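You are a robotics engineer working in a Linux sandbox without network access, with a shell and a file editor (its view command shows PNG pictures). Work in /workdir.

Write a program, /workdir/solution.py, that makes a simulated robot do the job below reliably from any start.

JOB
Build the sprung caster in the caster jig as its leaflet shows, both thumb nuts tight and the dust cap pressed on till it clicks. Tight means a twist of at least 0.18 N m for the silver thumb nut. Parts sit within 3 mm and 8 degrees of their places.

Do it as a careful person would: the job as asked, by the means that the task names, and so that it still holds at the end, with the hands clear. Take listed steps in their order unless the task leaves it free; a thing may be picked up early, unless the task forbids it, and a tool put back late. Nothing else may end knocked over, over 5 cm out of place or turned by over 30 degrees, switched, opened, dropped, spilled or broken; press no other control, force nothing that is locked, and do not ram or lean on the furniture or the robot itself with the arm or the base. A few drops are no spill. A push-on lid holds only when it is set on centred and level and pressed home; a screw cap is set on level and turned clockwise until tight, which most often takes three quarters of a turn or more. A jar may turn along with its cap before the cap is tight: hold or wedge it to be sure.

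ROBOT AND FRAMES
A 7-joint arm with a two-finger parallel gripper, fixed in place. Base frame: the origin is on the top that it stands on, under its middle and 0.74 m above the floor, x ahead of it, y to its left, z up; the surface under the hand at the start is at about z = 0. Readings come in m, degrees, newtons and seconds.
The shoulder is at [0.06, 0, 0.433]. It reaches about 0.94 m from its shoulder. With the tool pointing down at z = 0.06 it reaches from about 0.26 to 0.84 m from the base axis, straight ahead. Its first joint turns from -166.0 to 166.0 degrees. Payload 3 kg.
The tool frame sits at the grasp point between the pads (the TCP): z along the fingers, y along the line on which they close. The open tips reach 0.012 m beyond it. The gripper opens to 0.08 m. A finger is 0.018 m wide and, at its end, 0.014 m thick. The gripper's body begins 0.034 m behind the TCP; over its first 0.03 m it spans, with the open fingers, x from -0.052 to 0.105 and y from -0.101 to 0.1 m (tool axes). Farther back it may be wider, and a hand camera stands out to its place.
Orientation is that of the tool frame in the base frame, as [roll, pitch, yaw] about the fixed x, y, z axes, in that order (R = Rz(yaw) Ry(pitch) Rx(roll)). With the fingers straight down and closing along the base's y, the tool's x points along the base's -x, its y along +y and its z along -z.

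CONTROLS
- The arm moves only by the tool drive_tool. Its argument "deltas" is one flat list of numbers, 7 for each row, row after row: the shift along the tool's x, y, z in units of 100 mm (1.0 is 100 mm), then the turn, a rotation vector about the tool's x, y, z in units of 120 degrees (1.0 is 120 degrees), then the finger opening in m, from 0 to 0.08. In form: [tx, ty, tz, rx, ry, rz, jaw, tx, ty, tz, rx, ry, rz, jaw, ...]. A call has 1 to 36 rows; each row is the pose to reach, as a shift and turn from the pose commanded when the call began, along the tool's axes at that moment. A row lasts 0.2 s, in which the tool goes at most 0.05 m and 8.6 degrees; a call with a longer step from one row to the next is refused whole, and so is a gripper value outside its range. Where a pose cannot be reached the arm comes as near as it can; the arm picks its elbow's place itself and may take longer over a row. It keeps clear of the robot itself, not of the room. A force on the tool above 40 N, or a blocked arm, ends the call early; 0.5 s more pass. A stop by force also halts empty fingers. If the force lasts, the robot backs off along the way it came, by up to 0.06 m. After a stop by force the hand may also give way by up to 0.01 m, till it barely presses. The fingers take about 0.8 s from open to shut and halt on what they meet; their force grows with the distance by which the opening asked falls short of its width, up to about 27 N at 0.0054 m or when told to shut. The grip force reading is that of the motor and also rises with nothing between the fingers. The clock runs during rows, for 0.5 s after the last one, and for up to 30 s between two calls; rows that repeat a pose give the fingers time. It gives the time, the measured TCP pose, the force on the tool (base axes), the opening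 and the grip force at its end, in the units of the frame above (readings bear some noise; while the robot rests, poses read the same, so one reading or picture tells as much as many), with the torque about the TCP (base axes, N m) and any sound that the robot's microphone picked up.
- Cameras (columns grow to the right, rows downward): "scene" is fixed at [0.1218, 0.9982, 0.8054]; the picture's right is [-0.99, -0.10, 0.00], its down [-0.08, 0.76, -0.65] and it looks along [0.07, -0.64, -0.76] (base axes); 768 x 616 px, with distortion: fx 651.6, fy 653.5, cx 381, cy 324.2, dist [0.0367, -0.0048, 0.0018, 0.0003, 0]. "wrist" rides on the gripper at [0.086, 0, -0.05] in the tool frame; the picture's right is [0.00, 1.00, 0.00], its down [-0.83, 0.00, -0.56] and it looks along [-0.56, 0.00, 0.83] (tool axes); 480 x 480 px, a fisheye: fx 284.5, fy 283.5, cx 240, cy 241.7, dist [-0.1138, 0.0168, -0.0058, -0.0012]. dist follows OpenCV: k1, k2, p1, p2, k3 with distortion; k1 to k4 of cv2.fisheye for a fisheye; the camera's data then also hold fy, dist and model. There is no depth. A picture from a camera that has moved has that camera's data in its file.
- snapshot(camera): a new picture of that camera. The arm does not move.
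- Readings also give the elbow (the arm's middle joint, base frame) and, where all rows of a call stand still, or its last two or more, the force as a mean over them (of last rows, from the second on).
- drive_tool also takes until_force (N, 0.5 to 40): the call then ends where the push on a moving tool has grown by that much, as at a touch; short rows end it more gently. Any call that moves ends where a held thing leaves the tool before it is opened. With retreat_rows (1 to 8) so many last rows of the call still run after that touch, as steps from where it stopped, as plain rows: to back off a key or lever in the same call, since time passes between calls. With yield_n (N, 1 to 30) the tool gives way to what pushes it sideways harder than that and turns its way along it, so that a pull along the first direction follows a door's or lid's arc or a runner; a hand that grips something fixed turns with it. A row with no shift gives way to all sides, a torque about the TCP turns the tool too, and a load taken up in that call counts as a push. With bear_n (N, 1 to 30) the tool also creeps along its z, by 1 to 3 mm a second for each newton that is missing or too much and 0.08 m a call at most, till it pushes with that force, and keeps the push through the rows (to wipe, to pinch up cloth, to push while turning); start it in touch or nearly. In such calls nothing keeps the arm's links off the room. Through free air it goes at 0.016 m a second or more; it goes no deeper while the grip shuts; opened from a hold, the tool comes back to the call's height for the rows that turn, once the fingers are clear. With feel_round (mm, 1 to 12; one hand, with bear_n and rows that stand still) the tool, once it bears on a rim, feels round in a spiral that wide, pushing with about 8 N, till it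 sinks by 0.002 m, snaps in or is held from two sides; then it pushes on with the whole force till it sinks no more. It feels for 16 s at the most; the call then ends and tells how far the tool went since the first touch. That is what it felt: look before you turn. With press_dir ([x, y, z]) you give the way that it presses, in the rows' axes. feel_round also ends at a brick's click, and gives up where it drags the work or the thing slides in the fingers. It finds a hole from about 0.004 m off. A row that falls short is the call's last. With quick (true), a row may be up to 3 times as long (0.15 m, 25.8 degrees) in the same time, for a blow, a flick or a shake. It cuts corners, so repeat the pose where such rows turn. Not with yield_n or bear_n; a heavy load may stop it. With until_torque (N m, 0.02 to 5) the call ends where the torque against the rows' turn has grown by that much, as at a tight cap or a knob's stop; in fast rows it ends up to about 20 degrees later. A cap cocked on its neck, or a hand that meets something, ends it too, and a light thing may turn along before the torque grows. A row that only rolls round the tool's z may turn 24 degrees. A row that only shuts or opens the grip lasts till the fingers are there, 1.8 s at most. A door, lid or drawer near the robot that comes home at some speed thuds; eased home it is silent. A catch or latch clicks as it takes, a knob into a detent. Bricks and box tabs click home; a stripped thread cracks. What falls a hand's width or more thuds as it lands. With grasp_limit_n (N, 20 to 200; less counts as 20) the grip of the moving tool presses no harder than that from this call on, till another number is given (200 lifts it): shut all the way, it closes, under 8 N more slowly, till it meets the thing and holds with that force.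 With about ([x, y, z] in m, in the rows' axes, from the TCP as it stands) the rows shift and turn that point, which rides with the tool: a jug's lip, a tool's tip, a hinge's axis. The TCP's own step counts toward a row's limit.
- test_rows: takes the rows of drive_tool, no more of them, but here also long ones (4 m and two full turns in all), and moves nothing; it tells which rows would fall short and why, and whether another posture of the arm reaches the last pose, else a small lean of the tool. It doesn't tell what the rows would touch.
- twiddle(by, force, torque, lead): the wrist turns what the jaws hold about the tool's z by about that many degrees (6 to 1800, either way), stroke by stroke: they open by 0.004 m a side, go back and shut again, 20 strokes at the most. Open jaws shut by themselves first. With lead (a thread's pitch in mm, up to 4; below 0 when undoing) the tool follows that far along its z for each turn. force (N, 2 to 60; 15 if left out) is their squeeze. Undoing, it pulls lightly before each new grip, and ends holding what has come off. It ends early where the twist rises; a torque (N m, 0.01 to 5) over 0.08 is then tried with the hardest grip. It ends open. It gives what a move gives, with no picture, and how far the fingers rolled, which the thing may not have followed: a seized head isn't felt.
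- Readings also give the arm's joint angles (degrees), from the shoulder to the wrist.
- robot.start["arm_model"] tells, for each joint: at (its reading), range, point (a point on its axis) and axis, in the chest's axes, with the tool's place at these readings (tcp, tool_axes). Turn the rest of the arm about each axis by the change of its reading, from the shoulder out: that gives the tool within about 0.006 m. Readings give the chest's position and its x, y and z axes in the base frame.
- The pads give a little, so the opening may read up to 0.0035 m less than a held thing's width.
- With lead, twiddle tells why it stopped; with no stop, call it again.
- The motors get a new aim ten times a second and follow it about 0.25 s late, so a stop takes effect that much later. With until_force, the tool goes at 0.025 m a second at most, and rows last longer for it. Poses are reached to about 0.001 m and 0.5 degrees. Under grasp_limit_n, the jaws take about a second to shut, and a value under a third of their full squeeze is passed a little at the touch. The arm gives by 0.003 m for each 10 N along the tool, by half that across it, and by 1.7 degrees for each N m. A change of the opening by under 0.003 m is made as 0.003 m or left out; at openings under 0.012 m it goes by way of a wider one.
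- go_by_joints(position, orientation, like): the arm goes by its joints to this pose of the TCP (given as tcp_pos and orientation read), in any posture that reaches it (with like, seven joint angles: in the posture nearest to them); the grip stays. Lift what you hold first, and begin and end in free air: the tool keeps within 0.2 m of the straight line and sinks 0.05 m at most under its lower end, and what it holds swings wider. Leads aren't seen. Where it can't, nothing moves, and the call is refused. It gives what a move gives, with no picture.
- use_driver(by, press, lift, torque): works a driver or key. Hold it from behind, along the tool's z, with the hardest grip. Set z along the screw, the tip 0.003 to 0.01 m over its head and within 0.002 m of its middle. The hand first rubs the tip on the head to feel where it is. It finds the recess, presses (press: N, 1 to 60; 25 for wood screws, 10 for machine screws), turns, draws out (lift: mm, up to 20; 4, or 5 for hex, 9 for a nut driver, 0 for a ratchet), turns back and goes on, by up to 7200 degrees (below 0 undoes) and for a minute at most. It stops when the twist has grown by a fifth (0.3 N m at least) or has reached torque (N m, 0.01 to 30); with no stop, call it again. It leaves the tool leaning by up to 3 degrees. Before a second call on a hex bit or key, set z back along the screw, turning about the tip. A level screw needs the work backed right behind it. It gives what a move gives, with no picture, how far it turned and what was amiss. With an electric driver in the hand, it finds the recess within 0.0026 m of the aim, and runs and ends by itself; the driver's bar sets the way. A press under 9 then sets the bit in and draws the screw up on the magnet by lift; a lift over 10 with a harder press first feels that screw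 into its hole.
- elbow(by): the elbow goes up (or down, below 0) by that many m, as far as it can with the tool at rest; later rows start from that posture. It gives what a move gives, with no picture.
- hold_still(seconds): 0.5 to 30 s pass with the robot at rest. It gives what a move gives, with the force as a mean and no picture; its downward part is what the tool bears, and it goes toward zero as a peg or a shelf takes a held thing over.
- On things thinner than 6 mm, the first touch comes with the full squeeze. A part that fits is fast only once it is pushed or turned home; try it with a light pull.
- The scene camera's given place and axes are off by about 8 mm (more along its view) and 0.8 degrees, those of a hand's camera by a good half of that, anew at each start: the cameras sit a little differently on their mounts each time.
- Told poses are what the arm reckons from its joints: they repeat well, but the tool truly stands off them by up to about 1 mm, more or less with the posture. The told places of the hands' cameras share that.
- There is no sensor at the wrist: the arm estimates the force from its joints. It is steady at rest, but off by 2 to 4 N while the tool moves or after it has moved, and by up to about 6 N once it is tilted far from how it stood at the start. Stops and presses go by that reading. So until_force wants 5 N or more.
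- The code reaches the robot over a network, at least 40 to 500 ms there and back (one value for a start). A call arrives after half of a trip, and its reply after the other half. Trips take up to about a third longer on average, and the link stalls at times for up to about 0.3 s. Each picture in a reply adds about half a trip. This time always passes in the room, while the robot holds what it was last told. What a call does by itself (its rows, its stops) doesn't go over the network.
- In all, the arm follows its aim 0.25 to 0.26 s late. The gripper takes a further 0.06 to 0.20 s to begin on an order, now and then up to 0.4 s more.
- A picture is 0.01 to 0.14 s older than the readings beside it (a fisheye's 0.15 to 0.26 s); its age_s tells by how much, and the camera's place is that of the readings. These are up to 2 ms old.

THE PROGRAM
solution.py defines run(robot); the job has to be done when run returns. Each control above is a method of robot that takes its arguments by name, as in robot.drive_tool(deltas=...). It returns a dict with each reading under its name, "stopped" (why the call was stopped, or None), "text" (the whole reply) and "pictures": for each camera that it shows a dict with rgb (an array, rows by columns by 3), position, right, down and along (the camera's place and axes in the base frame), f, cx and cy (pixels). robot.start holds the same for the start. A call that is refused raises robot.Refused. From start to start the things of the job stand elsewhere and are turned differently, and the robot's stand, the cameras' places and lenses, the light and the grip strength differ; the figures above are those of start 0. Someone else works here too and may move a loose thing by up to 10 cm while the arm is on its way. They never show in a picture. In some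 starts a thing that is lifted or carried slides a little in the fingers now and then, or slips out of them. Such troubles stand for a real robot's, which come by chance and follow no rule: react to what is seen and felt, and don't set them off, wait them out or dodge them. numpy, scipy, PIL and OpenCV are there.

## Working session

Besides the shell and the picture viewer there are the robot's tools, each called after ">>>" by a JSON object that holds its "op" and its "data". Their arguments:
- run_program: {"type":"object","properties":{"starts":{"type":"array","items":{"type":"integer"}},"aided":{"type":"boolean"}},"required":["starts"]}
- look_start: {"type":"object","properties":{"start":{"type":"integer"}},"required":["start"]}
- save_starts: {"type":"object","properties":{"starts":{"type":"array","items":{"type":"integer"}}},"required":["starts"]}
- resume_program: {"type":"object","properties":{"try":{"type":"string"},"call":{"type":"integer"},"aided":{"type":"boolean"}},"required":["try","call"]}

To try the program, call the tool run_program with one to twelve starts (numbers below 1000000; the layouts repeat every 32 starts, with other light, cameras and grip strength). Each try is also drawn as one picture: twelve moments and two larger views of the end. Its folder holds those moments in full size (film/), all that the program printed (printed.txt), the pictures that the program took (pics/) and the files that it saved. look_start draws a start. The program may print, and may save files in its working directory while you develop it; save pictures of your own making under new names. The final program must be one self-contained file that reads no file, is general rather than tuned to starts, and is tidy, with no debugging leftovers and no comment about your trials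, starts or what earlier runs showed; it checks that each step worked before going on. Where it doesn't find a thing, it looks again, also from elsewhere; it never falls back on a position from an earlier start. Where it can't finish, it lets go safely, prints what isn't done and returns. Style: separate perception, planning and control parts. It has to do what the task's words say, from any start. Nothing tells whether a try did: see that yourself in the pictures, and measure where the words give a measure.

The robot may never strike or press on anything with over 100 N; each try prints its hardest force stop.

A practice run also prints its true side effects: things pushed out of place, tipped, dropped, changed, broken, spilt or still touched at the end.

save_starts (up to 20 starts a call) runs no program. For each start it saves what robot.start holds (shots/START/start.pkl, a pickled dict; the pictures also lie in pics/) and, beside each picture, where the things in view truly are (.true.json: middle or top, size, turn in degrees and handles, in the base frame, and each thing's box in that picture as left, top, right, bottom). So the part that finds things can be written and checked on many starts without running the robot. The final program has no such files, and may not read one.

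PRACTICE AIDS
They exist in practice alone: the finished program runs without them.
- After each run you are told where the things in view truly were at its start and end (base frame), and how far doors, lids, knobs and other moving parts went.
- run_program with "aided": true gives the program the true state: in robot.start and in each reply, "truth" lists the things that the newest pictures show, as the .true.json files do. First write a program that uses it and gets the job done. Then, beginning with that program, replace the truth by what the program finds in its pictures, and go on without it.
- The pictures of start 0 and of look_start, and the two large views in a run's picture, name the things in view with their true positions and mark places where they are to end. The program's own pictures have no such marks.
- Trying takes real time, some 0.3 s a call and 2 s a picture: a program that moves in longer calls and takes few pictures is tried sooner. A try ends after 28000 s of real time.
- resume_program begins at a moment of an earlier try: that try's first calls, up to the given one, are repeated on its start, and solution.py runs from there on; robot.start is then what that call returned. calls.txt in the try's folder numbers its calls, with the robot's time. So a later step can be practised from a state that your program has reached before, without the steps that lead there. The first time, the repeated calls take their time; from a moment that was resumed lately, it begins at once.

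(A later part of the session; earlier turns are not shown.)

```bash
cd /workdir; cat src/65_grips.py src/70_arm.py src/75_rig.py
```

```text
# =============================================================================
# Planning: how to take hold of a part and where to let go of it
# =============================================================================

# For round parts: the width, the height on the axis where the pads meet it, and how far that spot
# may lie beyond the TCP, the best first (mm).
ROUND_GRIPS = {
    "spacer": (14.2, 0, (6, 8)), "bearing": (21.2, 0, (6, 8)), "tube": (12.5, 0, (6, 8)),
    "wheel": (57.4, 0, (5, 7)), "bumper": (21.2, 8, (2, 6)), "nut": (25.2, 3, (5, 7)),
    "barrel": (31.4, 0, (3, 6)), "cap": (31.2, 2, (3, 6)),
}
# For the others: the width, the spot between the pads, the heading of the line they close on, the depths.
FLAT_GRIPS = {
    "studded leg": [(72.2, (31.0, 9.0, 42), 16.2, (0, 8)), (34.5, (64.9, 5.0, 38), 102.5, (0, 5))],
    "plain leg": [(46.5, (27.0, 2.6, 3), 95.5, (6, 8))],
    "crown": [(30.0, (22, 0, 28), 90, (5, 0))],
}
HOVER = 0.05


class Grip:
    """A way to hold a part: the tool's pose in the part's frame."""

    def __init__(self, tool, width, cost, style):
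        self.tool, self.width, self.cost, self.style = tool, width * MM, cost, style
        self.wide = min(self.width + 0.014, 0.08)
        self.loose = min(self.width + 0.006, 0.08)


@lru_cache(None)
def grips(kind):
    """Every grip on this kind of part. Grips of one style differ only by a turn about a round part's axis."""
    if kind in ROUND:
        width, height, depths = ROUND_GRIPS[kind]
        spots = [(width, (0, 0, height), closing, depths, 0) for closing in range(0, 360, 15)]
        pitches = range(-170, 181, 10)
    else:
        spots = [(width, spot, closing + flip, depths, rank + flip / 1e4)
                 for rank, (width, spot, closing, depths) in enumerate(FLAT_GRIPS[kind]) for flip in (0, 180)]
        pitches = range(-50, 51, 10)
    found = [Grip(hand_pose(np.array(spot) * MM, closing - 90, pitch) @ shift(z=-depth * MM), width,
                  rank + 0.3 * order, (rank, pitch, depth))
             for width, spot, closing, depths, rank in spots for pitch in pitches for order, depth in enumerate(depths)]
    one_of_each = {grip.style: grip for grip in found}
    body = hand_boxes()
    gap = {style: gaps_to(body, apply(inverse(grip.tool), SHAPES[kind].points)).min() for style, grip in one_of_each.items()}
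    return [grip for grip in found if gap[grip.style] > 0.003]


def way_in(tool):
    """The upward direction along which the open fingers pass on both sides of a part."""
    return unit(UP - tool[:3, 1] * tool[2, 1])


def awkwardness(kinematics, tool):
    """A cost for leaning and twisting the hand; infinite where it would lean too far."""
    lean, roll = angle_between(tool[:3, 2], -UP), abs(90 - angle_between(tool[:3, 1], UP))
    if lean > 65 or roll > 28:
        return np.inf
    twist = kinematics.twist(tool)
    return lean / 15 + roll / 10 + abs(twist - 25) / 200 + max(abs(twist - 45) - 115, 0) / 15


class Plan:
    """The part's pose as the grip reckons it, the grip, and where the part is to be let go.

    For a seat, the target is in the seat's frame and "short" tells how far before it the hand must stop.
    For a place on the bench it is in the base frame.
    """

    def __init__(self, where, grip, target, short=0.0, parks=False):
        self.where, self.grip, self.target, self.short, self.parks = where, grip, target, short, parks


class GripPlanner:
    """Plans the moving of one part to its seat, by way of a free place on the bench if need be."""

    def __init__(self, router, bench, thing, seat):
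        self.router, self.bench, self.thing, self.seat = router, bench, thing, seat
        self.obstacles = Obstacles(bench, (thing,))
        self.can_take = lru_cache(None)(self._can_take)
        self.poses = alike_poses(thing.kind, thing.pose)
        self.options = [(grip.cost + awkwardness(router.kinematics, where @ grip.tool), index, grip)
                        for index, where in enumerate(self.poses) for grip in grips(thing.kind)
                        if (where[2, :3] @ grip.tool[:3, 2]) < -0.4]
        self.options = sorted((o for o in self.options if np.isfinite(o[0])), key=lambda o: o[0])

    def _is_free(self, tool, opening, way, length):
        """Whether the hand can get to this pose from that far along the way."""
        path = [pose(way * d) @ tool for d in np.linspace(0, length, 5)]
        return (all(self.obstacles.room(p, opening) >= 0 for p in path)
                and all(self.router.reaches(self.obstacles, p) for p in (path[0], path[-1])))

    def _can_take(self, index, grip):
        tool = self.poses[index] @ grip.tool
        return self._is_free(tool, grip.wide, way_in(tool), HOVER)

    def seating(self, grip):
        """The best turn of the part in its seat for this grip, as (cost, turn, short), or None."""
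        home, way = self.bench.home(self.seat)
        options = []
        for spin in range(0, 360, 15) if self.thing.kind in ROUND else [0]:
            tool = home @ turn("z", spin) @ grip.tool
            cost = awkwardness(self.router.kinematics, tool)
            if not np.isfinite(cost) or (self.thing.kind == "nut" and grip.style[1]):
                continue
            for short in np.arange(0, self.seat.drop + 1e-6, 0.002):
                room = self.obstacles.room(pose(way * short) @ tool, grip.loose)
                if room >= 0:
                    options.append((cost + short / 0.02 - min(room, 0.004) / 0.004, spin, short))
                    break
        for cost, spin, short in sorted(options):
            tool = pose(way * short) @ home @ turn("z", spin) @ grip.tool
            if self._is_free(tool, grip.loose, way, self.seat.lead + 0.02 - short) and self._is_free(tool, grip.loose, UP, HOVER):
                return cost, turn("z", spin), short
        return None

    def direct(self):
        """Plans that bring the part straight to its seat, the best first."""
        home, _ = self.bench.home(self.seat)
        spins = [turn("z", a) for a in (range(0, 360, 30) if self.thing.kind in ROUND else [0])]
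        seatings, plans = {}, []
        for cost, index, grip in self.options:
            if len(plans) == 8:
                break
            if grip.style in seatings and seatings[grip.style][1] is None:
                continue
            if min((home @ spin @ grip.tool)[2, 2] for spin in spins) > -0.6 or not self.can_take(index, grip):
                continue
            if grip.style not in seatings:
                seatings[grip.style] = grip, self.seating(grip)
            model, seating = seatings[grip.style]
            if seating is not None:
                plan = Plan(self.poses[index], grip, seating[1] @ model.tool @ inverse(grip.tool), seating[2])
                plans.append((cost + seating[0], plan))
        return [plan for _, plan in sorted(plans, key=lambda p: p[0])]

    def _free_places(self):
        """Places on the bare bench, well within reach, the roomiest first."""
        grid = np.stack(np.meshgrid(np.arange(-0.33, 0.34, 0.015), np.arange(BENCH_FRONT + 0.12, 0.2, 0.015), [0]), -1)
        places = apply(self.bench.jig, grid.reshape(-1, 3)) * [1, 1, 0]
        radius = np.linalg.norm((places - self.router.kinematics.shoulder)[:, :2], axis=1)
        places = places[(radius > 0.33) & (radius < 0.62) & (self.bench.floor(places) == 0)]
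        low = self.obstacles.points[self.obstacles.points[:, 2] < 0.15]
        gap = cKDTree(low[:, :2]).query(places[:, :2])[0]
        merit = np.minimum(gap, 0.11) - 0.1 * np.linalg.norm(places - self.bench.jig[:3, 3], axis=1)
        chosen = []
        for k in np.argsort(-merit):
            if gap[k] > 0.03 and all(distance(places[k], other) > 0.04 for other in chosen):
                chosen.append(places[k])
        return chosen[:12]

    def _parking(self, grip, pitch, places):
        """A pose in which to stand the part on the bench with the hand pitched so, or None."""
        kinematics, points = self.router.kinematics, self.thing.shape.points
        for place in places:
            for twist in (0, 45, -45, 90, -90, 135, 180):
                held = hand_pose((0, 0, 0), kinematics.bearing(place) + twist, pitch) @ inverse(grip.tool)
                outline = apply(held, points)
                target = pose(place - [*outline.mean(0)[:2], outline[:, 2].min()]) @ held
                tool = target @ grip.tool
                if self.obstacles.floor_room(tool, grip.loose) < 0:
                    break
                apart = cKDTree(apply(target, points)).query(self.obstacles.points, distance_upper_bound=0.02)[0].min()
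                if apart > 0.015 and self._is_free(tool, grip.wide, UP, HOVER):
                    return target
        return None

    def by_parking(self):
        """Plans that set the part down again, within easy reach and as near to the right way up as can be."""
        home, _ = self.bench.home(self.seat)
        places, parkings, options = self._free_places(), {}, []
        for cost, index, grip in self.options:
            for pitch in range(-50, 71, 10):
                up = (hand_pose((0, 0, 0), 0, pitch) @ inverse(grip.tool))[2, :3]
                amiss = abs(angle_between(up, UP) - angle_between(home[2, :3], UP))
                if self.thing.kind not in ROUND:
                    amiss = angle_between(up, home[2, :3])
                options.append((cost + amiss / 4 + abs(pitch) / 60, index, grip, pitch))
        for _, index, grip, pitch in sorted(options, key=lambda o: o[0]):
            key = grip.style, pitch
            if key in parkings and parkings[key] is None or not self.can_take(index, grip):
                continue
            if key not in parkings:
                target = self._parking(grip, pitch, places)
                parkings[key] = None if target is None else target @ grip.tool
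            if parkings[key] is not None:
                yield Plan(self.poses[index], grip, parkings[key] @ inverse(grip.tool), parks=True)


# =============================================================================
# Control: moving the arm and the gripper
# =============================================================================

class Setback(Exception):
    """A step didn't work, but may be tried again."""


class Arm:
    """The robot's controls in terms of poses in the base frame."""

    MAX_ROWS = 36

    def __init__(self, robot):
        self.robot = robot
        self.kinematics = Kinematics(robot.start)
        self._note(robot.start)
        self.aim = self.tool
        self.jaw = float(np.clip(self.width, 0, 0.08))

    def _note(self, reading):
        self.reading = reading
        self.tool = measured_pose(reading)
        self.width = reading["gripper_width"]
        self.force = np.array(reading["wrist_force"])
        self.joints = np.radians(reading["joint angles"])
        return reading

    def act(self, control, **arguments):
        """Call a control that moves the arm by itself."""
        reading = self._note(getattr(self.robot, control)(**arguments))
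        self.aim = self.tool
        return reading

    def picture(self, camera):
        return self.robot.snapshot(camera=camera)["pictures"][camera]

    def _deltas(self, path):
        deltas, turned = [], np.zeros(3)
        for step in (inverse(self.aim) @ p for p in path):
            short_way = rotation_vector(step)
            turned = min((short_way, short_way - 360 * unit(short_way)), key=lambda way: distance(way, turned))
            deltas += [*(step[:3, 3] * 10), *(turned / 120), self.jaw]
        return [float(value) for value in deltas]

    def drive(self, path, **options):
        """Go through these poses, one a row. Returns why the arm stopped early, or None."""
        for first in range(0, len(path), self.MAX_ROWS):
            rows = path[first:first + self.MAX_ROWS]
            reading = self._note(self.robot.drive_tool(deltas=self._deltas(rows), **options))
            gap = inverse(rows[-1]) @ self.tool
            astray = np.linalg.norm(gap[:3, 3]) > 0.012 or np.linalg.norm(rotation_vector(gap)) > 4
            if reading["stopped"] or astray or "bear_n" in options:
                self.aim = self.tool
                return reading["stopped"] or ("fell short" if astray and "bear_n" not in options else None)
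            self.aim = rows[-1]
        return None

    def can_drive(self, path):
        """Ask the robot whether it would get through these poses."""
        picked = np.unique(np.linspace(0, len(path) - 1, min(len(path), 30)).round().astype(int))
        try:
            reply = self.robot.test_rows(deltas=self._deltas([path[k] for k in picked]))
        except self.robot.Refused:
            return True
        return "would fall short" not in reply["text"]

    def change_posture(self, joints):
        """Take up these joint angles, which leave the tool where it is."""
        try:
            self.act("go_by_joints", position=list(self.reading["tcp_pos"]), orientation=list(self.reading["orientation"]),
                     like=np.degrees(joints).tolist())
        except self.robot.Refused:
            self.act("elbow", by=0.3)

    def move(self, target, speed=0.15, rest=0, **options):
        return self.drive(line(self.aim, target, speed) + [target] * rest, **options)

    def grip(self, opening, **options):
        """Set the fingers' opening and wait for them."""
        self.jaw = float(np.clip(opening, 0, 0.08))
        self.drive([self.aim] * 3, **options)
        return self.width


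class Rig:
    """The arm with its cameras, moving about the bench without touching anything."""

    def __init__(self, robot):
        self.arm = Arm(robot)
        self.router = Router(self.arm.kinematics)
        self.correction = np.eye(4)
        self.bench = None
        self.held, self.in_hand = None, None

    def obstacles(self, *without):
        return Obstacles(self.bench, (self.held, *without))

    def load(self):
        return None if self.held is None else apply(self.in_hand, self.held.shape.points)

    def snap(self):
        view = hand_view(self.arm.picture("wrist"), self.arm.tool, self.arm.width, self.correction)
        if self.bench is not None:
            view.blockers += self.bench.blockers()
        return view

    def _right_elbow(self):
        """Bring the elbow back over the shoulder when it has wandered aside and the hand has room to sway."""
        arm, plain = self.arm, self.arm.kinematics.solve(self.arm.aim)
        if self.held is None and plain is not None and abs(plain[2] - arm.joints[2]) > np.radians(20):
            swaying = [arm.kinematics.chain(joints)[0] for joints in np.linspace(arm.joints, plain, 6)]
            if min(self.obstacles().room(tool, arm.jaw) for tool in swaying) > 0.025:
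                arm.change_posture(plain)

    def travel(self, goal, onward=()):
        """Go to the goal, if there is a clear way from which the arm could also go onward. Tells whether it went."""
        self._right_elbow()
        routes = self.router.routes(self.obstacles(), self.arm.aim, goal, max(self.arm.jaw, self.arm.width), self.load())
        for path in islice(routes, 4):
            if self.arm.can_drive(path + list(onward)):
                stop = self.arm.drive(path + [goal] * 2)
                if stop:
                    raise Setback(f"the arm stopped on its way: {stop}")
                return True
        return False

    def look(self, point, facing=None, range_=0.17, slant=10.0):
        """A picture of the point from the best place that the hand can get to."""
        facing = heading(-self.arm.aim[:3, 0]) if facing is None else facing
        viewpoints = self.router.viewpoints(self.obstacles(), point, facing, range_, slant, self.arm.jaw)
        for tool in islice(viewpoints, 10):
            if self.travel(tool):
                return self.snap()
        raise Setback("there is no place to look from")

    def sweep(self, points, range_):
        """Pictures, one after the other, that between them show nearly all of these points."""
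        enough = 0.01 * len(points)
        while len(points) > enough:
            lookouts = self.router.lookouts(self.obstacles(), self.arm.aim, points, range_, self.arm.jaw)
            seen = next((seen for tool, seen in islice(lookouts, 10) if seen.sum() > enough / 2 and self.travel(tool)), None)
            if seen is None:
                return
            points = points[~seen]
            yield self.snap()

    def calibrate(self):
        """Look at the jig from several sides, to learn its pose and how the hand's camera sits."""
        top = apply(self.bench.jig, [0, 0, JIG_TOP * MM])
        bearing = self.arm.kinematics.bearing(top)
        views = []
        for twist, pitch, slant, range_ in ((0, 0, 20, 0.2), (-70, -15, 40, 0.19), (-70, 25, 0, 0.17), (0, 25, 10, 0.16),
                                            (20, -15, 45, 0.2), (80, 20, 5, 0.17), (120, 0, 25, 0.18)):
            tool = looking_at(top, bearing + twist, pitch, slant, range_)
            if self.obstacles().room(tool, self.arm.jaw) > 0.01 and self.travel(tool):
                views.append(self.snap())
        if len(views) < 4:
            raise Setback("the jig can't be seen from enough sides")
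        self.correction, self.bench.jig, support = calibrate(views, self.bench.jig)
        if support < 0.5:
            raise Setback("the pictures of the jig don't agree")
        for view in views:
            view.pose = view.told @ self.correction
        return views
```

```bash
cd /workdir; cat dev/lib.py dev/devlib.py dev/harness.py dev/data.py dev/t_plan.py dev/t_why.py dev/t_survey.py; cat solution.py
```

```text
import glob,pickle,sys,time,json
sys.path.insert(0,'/workdir/dev')
for _f in sorted(glob.glob('/workdir/src/*.py')):
    exec(compile(open(_f).read(),_f,'exec'))
from mont import mont
np.set_printoptions(precision=4,suppress=True,linewidth=170)
MOUNT0=pose([0.086,0,-0.05],np.array([[0,1,0],[-0.8267,0,-0.5625],[-0.5625,0,0.8267]]).T)
def handmask(v):
    yy,xx=np.mgrid[:480,:480]
    v.usable[(np.hypot(xx-240,yy-241)>262)|(yy>400)]=0
def lv(f,corr=np.eye(4),cam='wrist',fing=True):
    o=pickle.load(open(f,'rb')); v=View(o['pictures'][cam],corr); v.o=o
    if cam=='wrist':
        handmask(v)
        if fing: v.usable[315:,50:160]=0; v.usable[315:,330:440]=0
    return v
def draw(v,items,size=120,sc=4,centre=None,gamma=0.7):
    px=[edges_in_view(s,v,inverse(v.pose)@p)[1] for s,p in items]
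    allp=np.vstack(px)
    c=centre if centre is not None else ((allp.min(0)+allp.max(0))/2 if len(allp) else v.project(items[0][1][:3,3]))
    o=np.array(c)-size/2
    M=np.array([[sc,0,-o[0]*sc],[0,sc,-o[1]*sc]],float)
    im=cv2.warpAffine(np.ascontiguousarray(v.rgb[:,:,::-1]),M,(int(size*sc),int(size*sc)),flags=cv2.INTER_CUBIC)
    im=(255*(im/255.)**gamma).astype(np.uint8)
    for k,p in enumerate(px):
        for q in p: cv2.circle(im,tuple(np.round((q-o)*sc*16).astype(int).tolist()),16,[(0,255,0),(255,0,255),(0,255,255),(255,255,0)][k%4],-1,cv2.LINE_AA,4)
    return im
def bundle(build,par,sig,views,place,reaches=(8,6,4,3,2,2,2),pv=None):
    """fit shape parameters too. build(par)->Shape, place(par,k,view)->in_camera"""
    par=np.array(par,float);p0=par.copy();sig=np.array(sig,float)
    for reach in reaches:
        S=build(par);h=np.minimum(sig*1e-3,1e-3)
        Ss=[build(par+h*e).points for e in np.eye(len(par))]
        J=[];r=[];w=[];vi=[]
        for k,v in enumerate(views):
            idx,px,n,wt=edges_in_view(S,v,place(par,k,v))
            if not len(idx): continue
            off,cl=nearest_edges(v,px,n,reach)
            J.append(np.column_stack([((v.pixel_of(apply(place(par+h*e,k,v),P[idx]))-px)*n).sum(1)/hh for e,P,hh in zip(np.eye(len(par)),Ss,h)]))
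            r.append(off);w.append(wt*cl);vi.append(np.full(len(off),k))
        J=np.vstack(J);r=np.concatenate(r);w=np.concatenate(w);vi=np.concatenate(vi);d=np.zeros(len(par));sc=max(.25*reach,.45)
        for _ in range(6):
            t=w/(1+((r-J@d)/sc)**2);H=J.T@(J*t[:,None])+np.diag(sig**-2.)
            d=np.linalg.solve(H,J.T@(t*r)-(par-p0)/sig**2)
        par+=d
    e=r-J@d
    print('rms per view',np.round([np.sqrt(np.average(np.minimum(e[vi==k]**2,1),weights=w[vi==k]+1e-9)) for k in np.unique(vi)],2))
    return par,np.sqrt(np.diag(np.linalg.inv(H)))
from lib import *
KINDS={'studded fork leg':'studded leg','plain fork leg':'plain leg','gold axle spacer':'spacer','blue-sealed bearing':'bearing','black crush tube':'tube','yellow urethane wheel':'wheel','green bumper':'bumper','fork crown':'crown','stem barrel':'barrel','silver thumb nut':'nut','black dust cap':'cap','caster leaflet':'leaflet','narrow caster kitting board':'narrow board','wide caster kitting board':'wide board'}
def truth_things(T):
    out=[]
    for t in T:
        k=KINDS.get(t['name']);c=np.array(t['centre']);Y=turn('z',t['yaw'])
        if k=='tube': b=pose(c*[1,1,0])@Y@shift(-.062,.08);out.append(Thing('wide board',b));out+=[Thing(n,b@p) for n,p in KIT['wide board']]
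        if k=='plain leg': b=pose(c*[1,1,0])@Y@shift(0,.069);out.append(Thing('narrow board',b));out+=[Thing(n,b@p) for n,p in KIT['narrow board']]
        if k=='studded leg': out.append(Thing(k,pose(c)@Y@shift(-.0322,-.0052,-.0315)))
        if k in('wheel','bumper','nut'): out.append(Thing(k,pose(c)))
        if k=='leaflet': out.append(Thing(k,pose(c*[1,1,0])@Y))
    return out
def save_view(v,name,**extra):
    d=dict(v.__dict__); d['_slopes']=d['_edge_maps']=None; d['blockers']=[]; d.update(extra); pickle.dump(d,open(name+'.vw','wb'))
def load_view(f):
    v=View.__new__(View); v.__dict__.update(pickle.load(open(f,'rb'))); v._edge_maps=None
    if v.fisheye: v.blockers=[(block_shape(finger_blocks(getattr(v,'opening',0.08)-0.001)),v.tool)]
    return v
def start_rig(robot):
    rig=Rig(robot);sc=View(robot.start['pictures']['scene'])
    J,_=find_jig(sc,pose(sc.at_height(sc.centre,0)),0.35,180)
    p=sc.at_height(sc.project(apply(J,[0,0,.028])),.028)
    rig.bench=Bench(shift(*p[:2])@turn('z',heading(J[:3,0])))
    return rig
def pic_view(f,corr=np.eye(4),opening=0.08):
    d=json.load(open(f+'.json')); d['rgb']=cv2.imread(f+'.png')[:,:,::-1].copy()
    v=View(d); tool=v.told@inverse(MOUNT0)
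    return hand_view(d,tool,opening,corr)
from devlib import *
import os
class Counted:
    def __init__(s,robot,n=0):
        s._r=robot; s.n=n; s.start=robot.start; s.Refused=robot.Refused; s.truth={}; s.verbose=False; s._see(robot.start)
    def _see(s,r):
        if r.get('truth'): s.last_truth=r['truth']
    def __getattr__(s,name):
        if name.startswith('_') or name=='last_truth': raise AttributeError(name)
        f=getattr(s._r,name)
        def g(**k):
            s.n+=1; r=f(**k); s._see(r)
            if s.verbose and name not in('snapshot','test_rows'):
                t=r['text'].split('\n'); t=[l for l in t if not l.startswith(('tcp_pos','orientation','joint','elbow','chest','wrist_force','moment','gripper_','clock','truth'))]
                print(f"  [{s.n}] {name} F={np.round(r['wrist_force'],1)} w={r['gripper_width']*1000:.1f} {' | '.join(t)[:260]}")
            return r
        return g
def checkpoint(obj,rig,tag):
    robot=rig.arm.robot; rig.arm.robot=None
    try: pickle.dump((robot.n,obj),open(f'ck_{tag}.pkl','wb'))
    finally: rig.arm.robot=robot
    print('checkpoint',tag,'call',robot.n)
def p6(P): return f"{np.round(P[:3,3]*1000,2)} {np.round(rotation_vector(P),2)}"
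from devlib import *
import tr
def surveys():
    return {int(d.split('start')[1]):d for d in sorted(glob.glob('/workdir/runs/*_start*')) if glob.glob(d+'/sv0.vw') and not d.split('/')[-1].startswith('024')}
def load_survey(n):
    d=surveys()[n]; c,j,T,start=pickle.load(open(d+'/cal.pkl','rb'))
    b=Bench(j); V=[load_view(f) for f in sorted(glob.glob(d+'/sv*.vw'))]; C=[load_view(f) for f in sorted(glob.glob(d+'/cal?.vw'))]
    for v in V+C: v.blockers+=b.blockers()
    T={(t['name'],tuple(t['centre'])):t for t in T+tr.truth(n%32)}
    return b,V,C,list(T.values()),start
from data import *
import copy
Js=pickle.load(open('jigs.pkl','rb'))
def bench_for(s):
    start=pickle.load(open(f'/workdir/shots/{s}/start.pkl','rb'))
    n=[k for k in surveys() if k%32==s]
    if n:
        b,V,C,T,_=load_survey(n[0]); b.colour=bench_colour(b,V)
    else:
        J=Js[s]; b=Bench(shift(*J[:2,3])@turn('z',heading(J[:3,0]))); T=tr.truth(s); V=None
    b.things=truth_things(T)
    if V:
        for t in b.things:
            if t.kind in('wheel','bumper','studded leg','nut'):
                f=examine(b,V,t.kind,t.middle*[1,1,0]+[0,0,.02]); t.pose=f.pose
        if not b.loose('leaflet'): b.things.append(Thing('leaflet',find_leaflet(b,V)[0]))
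    return b,Router(Kinematics(start))
for s in [int(a) for a in sys.argv[1:]]:
    b,router=bench_for(s); out=[]; t0=time.time()
    for seat in SEATS:
        th=b.loose(seat.kind)[0]; note=''
        for k in range(4):
            P=GripPlanner(router,b,th,seat); d=P.direct()
            if d:
                g=d[0].grip
                if g.style[1] or note or d[0].short>.02: out.append(f'{seat.name}:{note}p{g.style[1]}'+(f' s{d[0].short*1000:.0f}' if d[0].short>.02 else ''))
                break
            p=next(P.by_parking(),None)
            if p is None: out.append(f'{seat.name}:{note}**NONE** at {th.middle.round(3)}'); break
            th.pose=p.target; note+=f'park(p{p.grip.style[1]},t{angle_between(th.pose[:3,2],UP):.0f})'
        else: out.append(f'{seat.name}:{note}**LOOP**')
        th.pose=b.home(seat)[0]; th.seat=seat
    print(s,'; '.join(out),f'{time.time()-t0:.0f}s',flush=True)
import sys; a=sys.argv[1:]; sys.argv=sys.argv[:1]
from t_plan import *
from collections import Counter
def culprit(ob,tool,opening):
    b=ob.bench; G=[('fixture',apply(b.jig,FIXTURE_POINTS),.008),('stand',STAND_POINTS,.008),('jig',apply(b.jig,SHAPES['jig'].points),.0015)]
    G+=[('leaflet',apply(w,LEAFLET_POINTS),.015) for w in b.leaflet_poses()]
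    G+=[(t.kind,apply(t.pose,t.shape.points),.002) for t in b.things if t.kind!='leaflet' and t is not ob.skip]
    r=[(ob.floor_room(tool,opening),'floor')]+[((gaps_to(hand_boxes(opening),apply(inverse(tool),p))-g).min(),n) for n,p,g in G]
    return min(r)
for arg in a:
    s,name=arg.split(':'); b,router=bench_for(int(s))
    for seat in SEATS:
        th=b.loose(seat.kind)[0]
        if seat.name.replace(' ','_')==name: break
        th.pose=b.home(seat)[0]; th.seat=seat
    P=GripPlanner(router,b,th,seat); ob=P.obstacles; ob.skip=th; C=Counter(); best={}; ok=[]
    for cost,i,g in P.options:
        T=P.poses[i]@g.tool; w=way_in(T); path=[pose(w*d)@T for d in (0,.025,.05)]
        reach=[router.kinematics.solve(p) for p in (path[0],path[-1])]
        if any(j is None for j in reach): C['unreach']+=1; continue
        if not all(ob.arm_is_clear(router.kinematics,j) for j in reach): C['arm']+=1; continue
        if min(ob.room(p,g.wide) for p in path)>=0: ok.append(g); continue
        r,n=min(culprit(ob,p,g.wide) for p in path); C[n]+=1; best[n]=max(best.get(n,-9),round(r*1000,1))
    print(arg,'jigxy',(apply(inverse(b.jig),th.middle)*1000).round(),'r %.2f'%np.linalg.norm(th.middle[:2]),dict(C),{k:float(v) for k,v in best.items()},'OK',sorted({g.style[1] for g in ok}),'places',len(P._free_places()),flush=True)
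from data import *
ns=[int(a) for a in sys.argv[1:]] or list(surveys())
for n in ns:
    b,V,C,T,_=load_survey(n); t0=time.time(); th=truth_things(T)
    b.colour=bench_colour(b,V); out=f'{n}:'
    def err(k,P):
        c=[t for t in T if KINDS.get(t['name'])==k]
        if not c: return 'no truth'
        t=c[0]; return f"{(P[:2,3]-t['centre'][:2])*1000} {(heading(P[:3,0])-t['yaw']+180)%360-180:.1f}"
    np.set_printoptions(precision=1)
    P,s=find_leaflet(b,V); out+=f' leaflet {err("leaflet",P)} {s:.2f}'; b.things.append(Thing('leaflet',P))
    for v in V: v.blockers.append((SHAPES['leaflet'],P))
    for k in KIT:
        P,s=find_board(b,V,k); out+=f' | {k[:4]} {err(k,P)} {s:.2f}'
        b.things+=[Thing(k,P)]+[Thing(a,P@p) for a,p in KIT[k]]
    print(out,f'{time.time()-t0:.1f}s')
    for k,cnt in (('wheel',1),('bumper',1),('studded leg',1),('nut',2)):
        t0=time.time(); P=likely_places(b,V,k,WORK_AREA); W=np.zeros(len(P)); out=f'    {k} {len(P)}'
        for j,(p,w) in enumerate(zip(P[:cnt+(2 if k=='nut' else 0)],W)):
            f=examine(b,V,k,p); m=p if f is None else f.middle
            t=min((t for t in T if KINDS.get(t['name'])==k),key=lambda t:distance(t['centre'],m))
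            d=(m-t['centre'])*1000
            out+=f" | {w:.2f} "+("None " if f is None else f"{f.merit:.2f}{'F' if f.flat else '-'} ")+(f"{d}"+(f" t{angle_between(f.pose[:3,2],UP):.0f}/{t['tilt']}" if f else '') if np.linalg.norm(d)<15 else f'FALSE {(apply(inverse(b.jig),m)[:2]*1000).round()}')
            if j<cnt and f is not None: b.things.append(Thing(k,f.pose))
        if k=='nut' or f is None or f.merit<.6 or 'FALSE' in out or np.linalg.norm(d)>3.5: print(out,f'{time.time()-t0:.0f}s')
import sys; sys.path.insert(0,'/workdir/dev')
from harness import *
def run(robot):
    R=Counted(robot); t0=time.time()
    rig=start_rig(R); arm=rig.arm
    print('start',np.degrees(arm.joints).round())
    tv=rig.travel
    def travel(goal,onward=()):
        ok=tv(goal,onward); k=rig.arm.kinematics
        print(ok,goal[:3,3].round(2),round(k.twist(goal)),np.degrees(rig.arm.joints).round(),np.degrees(k.solve(goal)).round())
        if not ok: raise SystemExit
        if abs(arm.joints[2])>np.radians(20):
            T=arm.tool;c=arm.reading['clock']
            try:
                r=arm.act('elbow',by=0.3); print('   elbow',np.degrees(arm.joints).round(),p6(inverse(T)@arm.tool),round(r['clock']-c,1),r['stopped'],r['text'][:100].replace('\n',' '))
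            except R.Refused as e: print('   refused',e)
        return ok
    rig.travel=travel
    V=rig.calibrate()
    for v in rig.sweep(rig.bench.spots((-.46,.46,-.25,.28)),0.33): pass
    T=arm.tool;c=arm.reading['clock']
    r=arm.act('go_by_joints',position=list(arm.reading['tcp_pos']),orientation=list(arm.reading['orientation']),like=[float(a) for a in np.degrees(arm.kinematics.solve(arm.tool))])
    print('   joints',np.degrees(arm.joints).round(),p6(inverse(T)@arm.tool),round(r['clock']-c,1),r['stopped'],r['text'][:200].replace('\n',' '))
```

```bash
cd /workdir; cat dev/exp1.py dev/exp2.py; cat dev/tr.py dev/mont.py
```

```text
import sys; sys.path.insert(0,'/workdir/dev')
from harness import *
def tru(robot,kind,near):
    c=[t for t in getattr(robot,'last_truth',[]) if KINDS.get(t['name'])==kind]
    return min(c,key=lambda t:distance(t['centre'],near)) if c else None
def host_pose(b,seat):
    return b.jig if seat.host=='jig' else b.all(seat.host,True)[0].pose
def pick(rig,thing,seat,R):
    arm=rig.arm;b=rig.bench
    v1=rig.look(thing.middle)
    rnd=thing.kind in ROUND_GRIPS
    q,s=fit(thing.shape,[v1],thing.pose,(.005,.005,.001,.5,.5,.001 if rnd else 4),(10,8,6,4,3,2,2));print(' look',p6(inverse(thing.pose)@q),round(s,2));thing.pose=levelled(q) if rnd else q
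    ob=rig.obstacles(thing); target=host_pose(b,seat)@seat.place
    G=[g for g in grips(thing.kind) if angle_between((thing.pose@g.tool)[:3,2],-UP)<8]
    kin=arm.kinematics
    G.sort(key=lambda g:g.cost+abs(kin.twist(thing.pose@g.tool)-20)/300)
    for g in G:
        T=thing.pose@g.tool
        if ob.room(T,g.opening())<0 or not rig.router.reaches(ob,T): continue
        best=None
        for spin in (range(0,360,15) if rnd else [0]):
            for d in np.arange(0,seat.drop+1e-6,0.002):
                P=pose(host_pose(b,seat)[:3,:3]@seat.way*d)@target@turn('z',spin)@g.tool
                if angle_between(P[:3,2],-UP)>10: break
                r=ob.room(P,g.opening(0.003))
                if r>=0:
                    c=d/0.02-min(r,.004)/.004+abs(kin.twist(P)-20)/200
                    if (best is None or c<best[0]) and rig.router.reaches(ob,P): best=(c,spin,d,P)
                    break
        if best: break
    else: raise Setback('no grip')
    print(' grip',g.style,'twist',kin.twist(T).__round__(),'place',best[1:3],kin.twist(best[3]).__round__())
    H=pose(UP*0.05)@T
    arm.jaw=0.08
    assert rig.travel(H)
    v2=rig.snap()
    q,s=fit(thing.shape,[v1,v2],thing.pose,(.005,.005,.001,.5,.5,.001 if rnd else 4));print(' hover',p6(inverse(thing.pose)@q),round(s,2),q[:3,3]*1000,tru(R,thing.kind,q[:3,3]));thing.pose=q
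    T=q@g.tool; arm.jaw=g.opening()
    arm.move(pose(UP*.03)@T,rest=1)
    stop=arm.move(T,0.025,rest=2,until_force=10)
    v3=rig.snap()
    q,s=fit(thing.shape,[v1,v2,v3],thing.pose,(.005,.005,.001,.5,.5,.001 if rnd else 4));print(' at',stop,p6(inverse(thing.pose)@q),round(s,2),'arm err',p6(inverse(T)@arm.tool));thing.pose=q
    ih=inverse(arm.tool)@q
    w=arm.grip(0)
    print(' width',w*1000,arm.reading['gripper_force'],'pre',p6(g.tool@ih))
    spot=apply(g.tool,[0,0,0]); ih=shift(y=-apply(ih,spot)[1])@ih
    rig.held,rig.in_hand=thing,ih
    arm.move(pose(UP*.02)@T,0.04); arm.move(H,rest=2)
    for k,v in enumerate((v1,v2,v3)): save_view(v,f'{seat.name}_{k}'.replace(' ','_'))
    IM.extend(draw(v,[(thing.shape,q)],size=100 if rnd else 240,sc=2.4 if rnd else 1) for v in (v1,v2,v3))
    return g,best
IM=[]
def place(rig,thing,seat,g,best,R):
    arm=rig.arm;b=rig.bench;rnd=thing.kind in ROUND_GRIPS
    _,spin,d,P=best
    way=host_pose(b,seat)[:3,:3]@seat.way
    def tool(dist): return pose(way*dist)@host_pose(b,seat)@seat.place@turn('z',spin)@inverse(rig.in_hand)
    assert rig.travel(tool(seat.lead+0.012))
    v=rig.snap(); save_view(v,f'{seat.name}_3'.replace(' ','_'),opening=arm.width,in_hand=rig.in_hand)
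    q,s=fit(thing.shape,[v],arm.tool@rig.in_hand,(.002,.002,.002,3,3,.001 if rnd else 3))
    print(' in hand',p6(inverse(arm.tool)@q@inverse(rig.in_hand)),'shift',(inverse(arm.tool)@q-rig.in_hand)[:3,3]*1000,round(s,2),'F',arm.force)
    IM.append(draw(v,[(thing.shape,arm.tool@rig.in_hand)],size=100 if rnd else 240,sc=2.4 if rnd else 1))
    arm.move(tool(seat.lead+0.002),0.03,rest=1)
    print(' arm err',(arm.tool-arm.aim)[:3,3]*1000)
    R.verbose=True
    stop=arm.move(tool(seat.lead-0.005),0.004,until_force=8)
    def gap():
        e=(arm.tool@rig.in_hand)[:3,3]-(host_pose(b,seat)@seat.place)[:3,3]; return e@way*1000,np.round((e-way*(e@way))*1000,2)
    print(' engage',stop,gap())
    if not stop:
        if seat.lead-0.005>d+0.004: stop=arm.move(tool(d+0.003),0.01,until_force=10); print(' down',stop,gap())
        if not stop: stop=arm.move(tool(d if d else -0.002),0.004,until_force=8); print(' home',stop,gap())
    if stop and gap()[0]>d*1000+3:
        raise Setback('stuck')
    arm.grip(g.opening(0.003)); R.verbose=False
    arm.move(pose(UP*.02)@arm.aim,0.04); arm.jaw=0.08; arm.move(pose(UP*.05)@arm.aim,rest=2)
    rig.held=None; thing.fitted=True; thing.pose=host_pose(b,seat)@seat.place
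    v=rig.snap(); v.blockers+=[(t.shape,t.pose) for t in b.things if t.fitted and t is not thing]
    q,s=fit(thing.shape,[v],thing.pose,(.002,.002,.002,.001,.001,.001 if rnd else 2))
    save_view(v,f'{seat.name}_4'.replace(' ','_'))
    print(' verify',p6(inverse(thing.pose)@q),round(s,2),thing.middle*1000,tru(R,thing.kind,thing.middle))
    if not rnd: thing.pose=q
    IM.append(draw(v,[(thing.shape,thing.pose)],size=100 if rnd else 240,sc=2.4 if rnd else 1))
def run(robot):
    R=Counted(robot)
    rig=start_rig(R)
    import tr
    rig.bench.things=truth_things(tr.truth(10))
    rig.correction,rig.bench.jig=pickle.load(open('/workdir/runs/010_start10/cal.pkl','rb'))
    try:
        for seat in SEATS[:10]:
            print('==',seat.name)
            thing=rig.bench.all(seat.kind)[0]
            g,best=pick(rig,thing,seat,R)
            checkpoint((rig,thing,g,best),rig,'held_'+seat.name.replace(' ','_'))
            place(rig,thing,seat,g,best,R)
            checkpoint(rig,rig,seat.name.replace(' ','_'))
    finally:
        cv2.imwrite('mont.png',mont(IM,5))
from harness import *
from exp1 import tru
IM=[]
def show(v,items):
    IM.append(draw(v,items,size=160,sc=2))
def take(rig,thing,seat,R):
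    arm=rig.arm;b=rig.bench;rnd=thing.kind in ROUND
    sp=(.005,.005,.001,.5,.5,.001 if rnd else 4)
    if rnd and abs(thing.pose[2,2])<.5: sp=(.001,.005,.005,4,.5,.001); thing.pose=alike_poses(thing.kind,thing.pose)[0]
    v1=rig.look(thing.middle)
    q,s=fit(thing.shape,[v1],thing.pose,sp,(10,8,6,4,3,2,2));print(' look',p6(inverse(thing.pose)@q),round(s,2));thing.pose=q
    t=time.time();P=GripPlanner(rig.router,b,thing,seat)
    plan=next(iter(P.direct()),None) or next(P.by_parking())
    thing.pose=plan.where;g=plan.grip;T=thing.pose@g.tool
    print(' plan',g.style,plan.parks,plan.short,'twist',round(arm.kinematics.twist(T)),round(time.time()-t,1),'s')
    way=way_in(T);H=pose(way*HOVER)@T
    arm.jaw=g.wide
    assert rig.travel(H,onward=[T])
    v2=rig.snap()
    q,s=fit(thing.shape,[v1,v2],thing.pose,sp);print(' hover',p6(inverse(thing.pose)@q),round(s,2));thing.pose=q
    T=q@g.tool
    arm.move(pose(way*.03)@T,rest=1)
    stop=arm.move(T,0.025,rest=2,until_force=10)
    v3=rig.snap()
    q,s=fit(thing.shape,[v1,v2,v3],thing.pose,sp);print(' at',stop,p6(inverse(thing.pose)@q),round(s,2),'arm err',p6(inverse(T)@arm.tool));thing.pose=q
    ih=inverse(arm.tool)@q
    w=arm.grip(0)
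    print(' width',w*1000,arm.reading['gripper_force'],'pre',p6(g.tool@ih))
    ih=shift(y=-apply(ih,g.tool[:3,3])[1])@ih
    rig.held,rig.in_hand=thing,ih
    arm.move(pose(UP*.02)@T,0.04); arm.move(pose(UP*HOVER)@T,rest=2)
    for v in (v1,v2,v3): show(v,[(thing.shape,q)])
    return plan
def park(rig,thing,plan):
    arm=rig.arm;T=plan.target@inverse(rig.in_hand)
    assert rig.travel(pose(UP*HOVER)@T,onward=[T])
    arm.move(pose(UP*.004)@T,0.06,rest=1)
    print(' park',arm.move(pose(-UP*.002)@T,0.004,until_force=6),(arm.tool@rig.in_hand)[:3,3]*1000)
    thing.pose=arm.tool@rig.in_hand; arm.grip(plan.grip.wide); rig.held=None
    arm.move(pose(UP*HOVER)@T,0.08)
def fetch(rig,thing,seat,R):
    while True:
        plan=take(rig,thing,seat,R)
        if not plan.parks: return plan
        park(rig,thing,plan)
def present(rig,thing,seat,plan):
    arm=rig.arm;home,way=rig.bench.home(seat)
    tool=lambda d: pose(way*d)@home@plan.target@inverse(rig.in_hand)
    def gap():
        e=(arm.tool@rig.in_hand)[:3,3]-home[:3,3]; return round(float(e@way*1000),2),np.round((e-way*(e@way))*1000,2)
    assert rig.travel(tool(seat.lead+0.012))
    v=rig.snap(); show(v,[(thing.shape,arm.tool@rig.in_hand)]+[(t.shape,t.pose) for t in rig.bench.all(seat.host,True)])
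    return tool,gap
import json,pickle,numpy as np
def truth(s):
    T={}
    for c in('scene','wrist'):
        for t in json.load(open(f'/workdir/shots/{s}/pics/000_{c}.true.json'))['things']:
            T[(t['name'],tuple(t['centre']))]=t
    return list(T.values())
if __name__=='__main__':
  from collections import defaultdict
  D=defaultdict(list)
  for s in range(32):
    for t in truth(s): D[t['name']].append((s,t))
  for n in ['studded fork leg','yellow urethane wheel','green bumper','narrow caster kitting board','caster leaflet']:
    print(n,len(D[n]))
    print('  '+'; '.join(f"{s}:{t['centre'][0]:.2f},{t['centre'][1]:.2f},{t['centre'][2]:.3f} y{t['yaw']:.0f} t{t['tilt']}" for s,t in D[n]))
  for n in D: print(n,len(D[n]),D[n][0][1]['size'],sorted(set((t['centre'][2],t['tilt']) for s,t in D[n])))
import pickle,sys,numpy as np,cv2
def mont(ims,n,sc=1):
    ims=[cv2.resize(i,None,fx=sc,fy=sc,interpolation=cv2.INTER_AREA if sc<1 else cv2.INTER_CUBIC) for i in ims]
    while len(ims)%n: ims.append(np.zeros_like(ims[0]))
    return np.vstack([np.hstack(ims[i:i+n]) for i in range(0,len(ims),n)])
if __name__=='__main__':
  for k in range(4):
    ims=[]
    for s in range(8*k,8*k+8):
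        d=pickle.load(open(f'shots/{s}/start.pkl','rb'))
        im=d['pictures']['scene']['rgb'][:,:,::-1].copy()
        cv2.putText(im,str(s),(10,40),0,1.2,(0,255,255),2)
        ims.append(im)
    cv2.imwrite(f'dev/m{k}.png',mont(ims,3,0.7))
```

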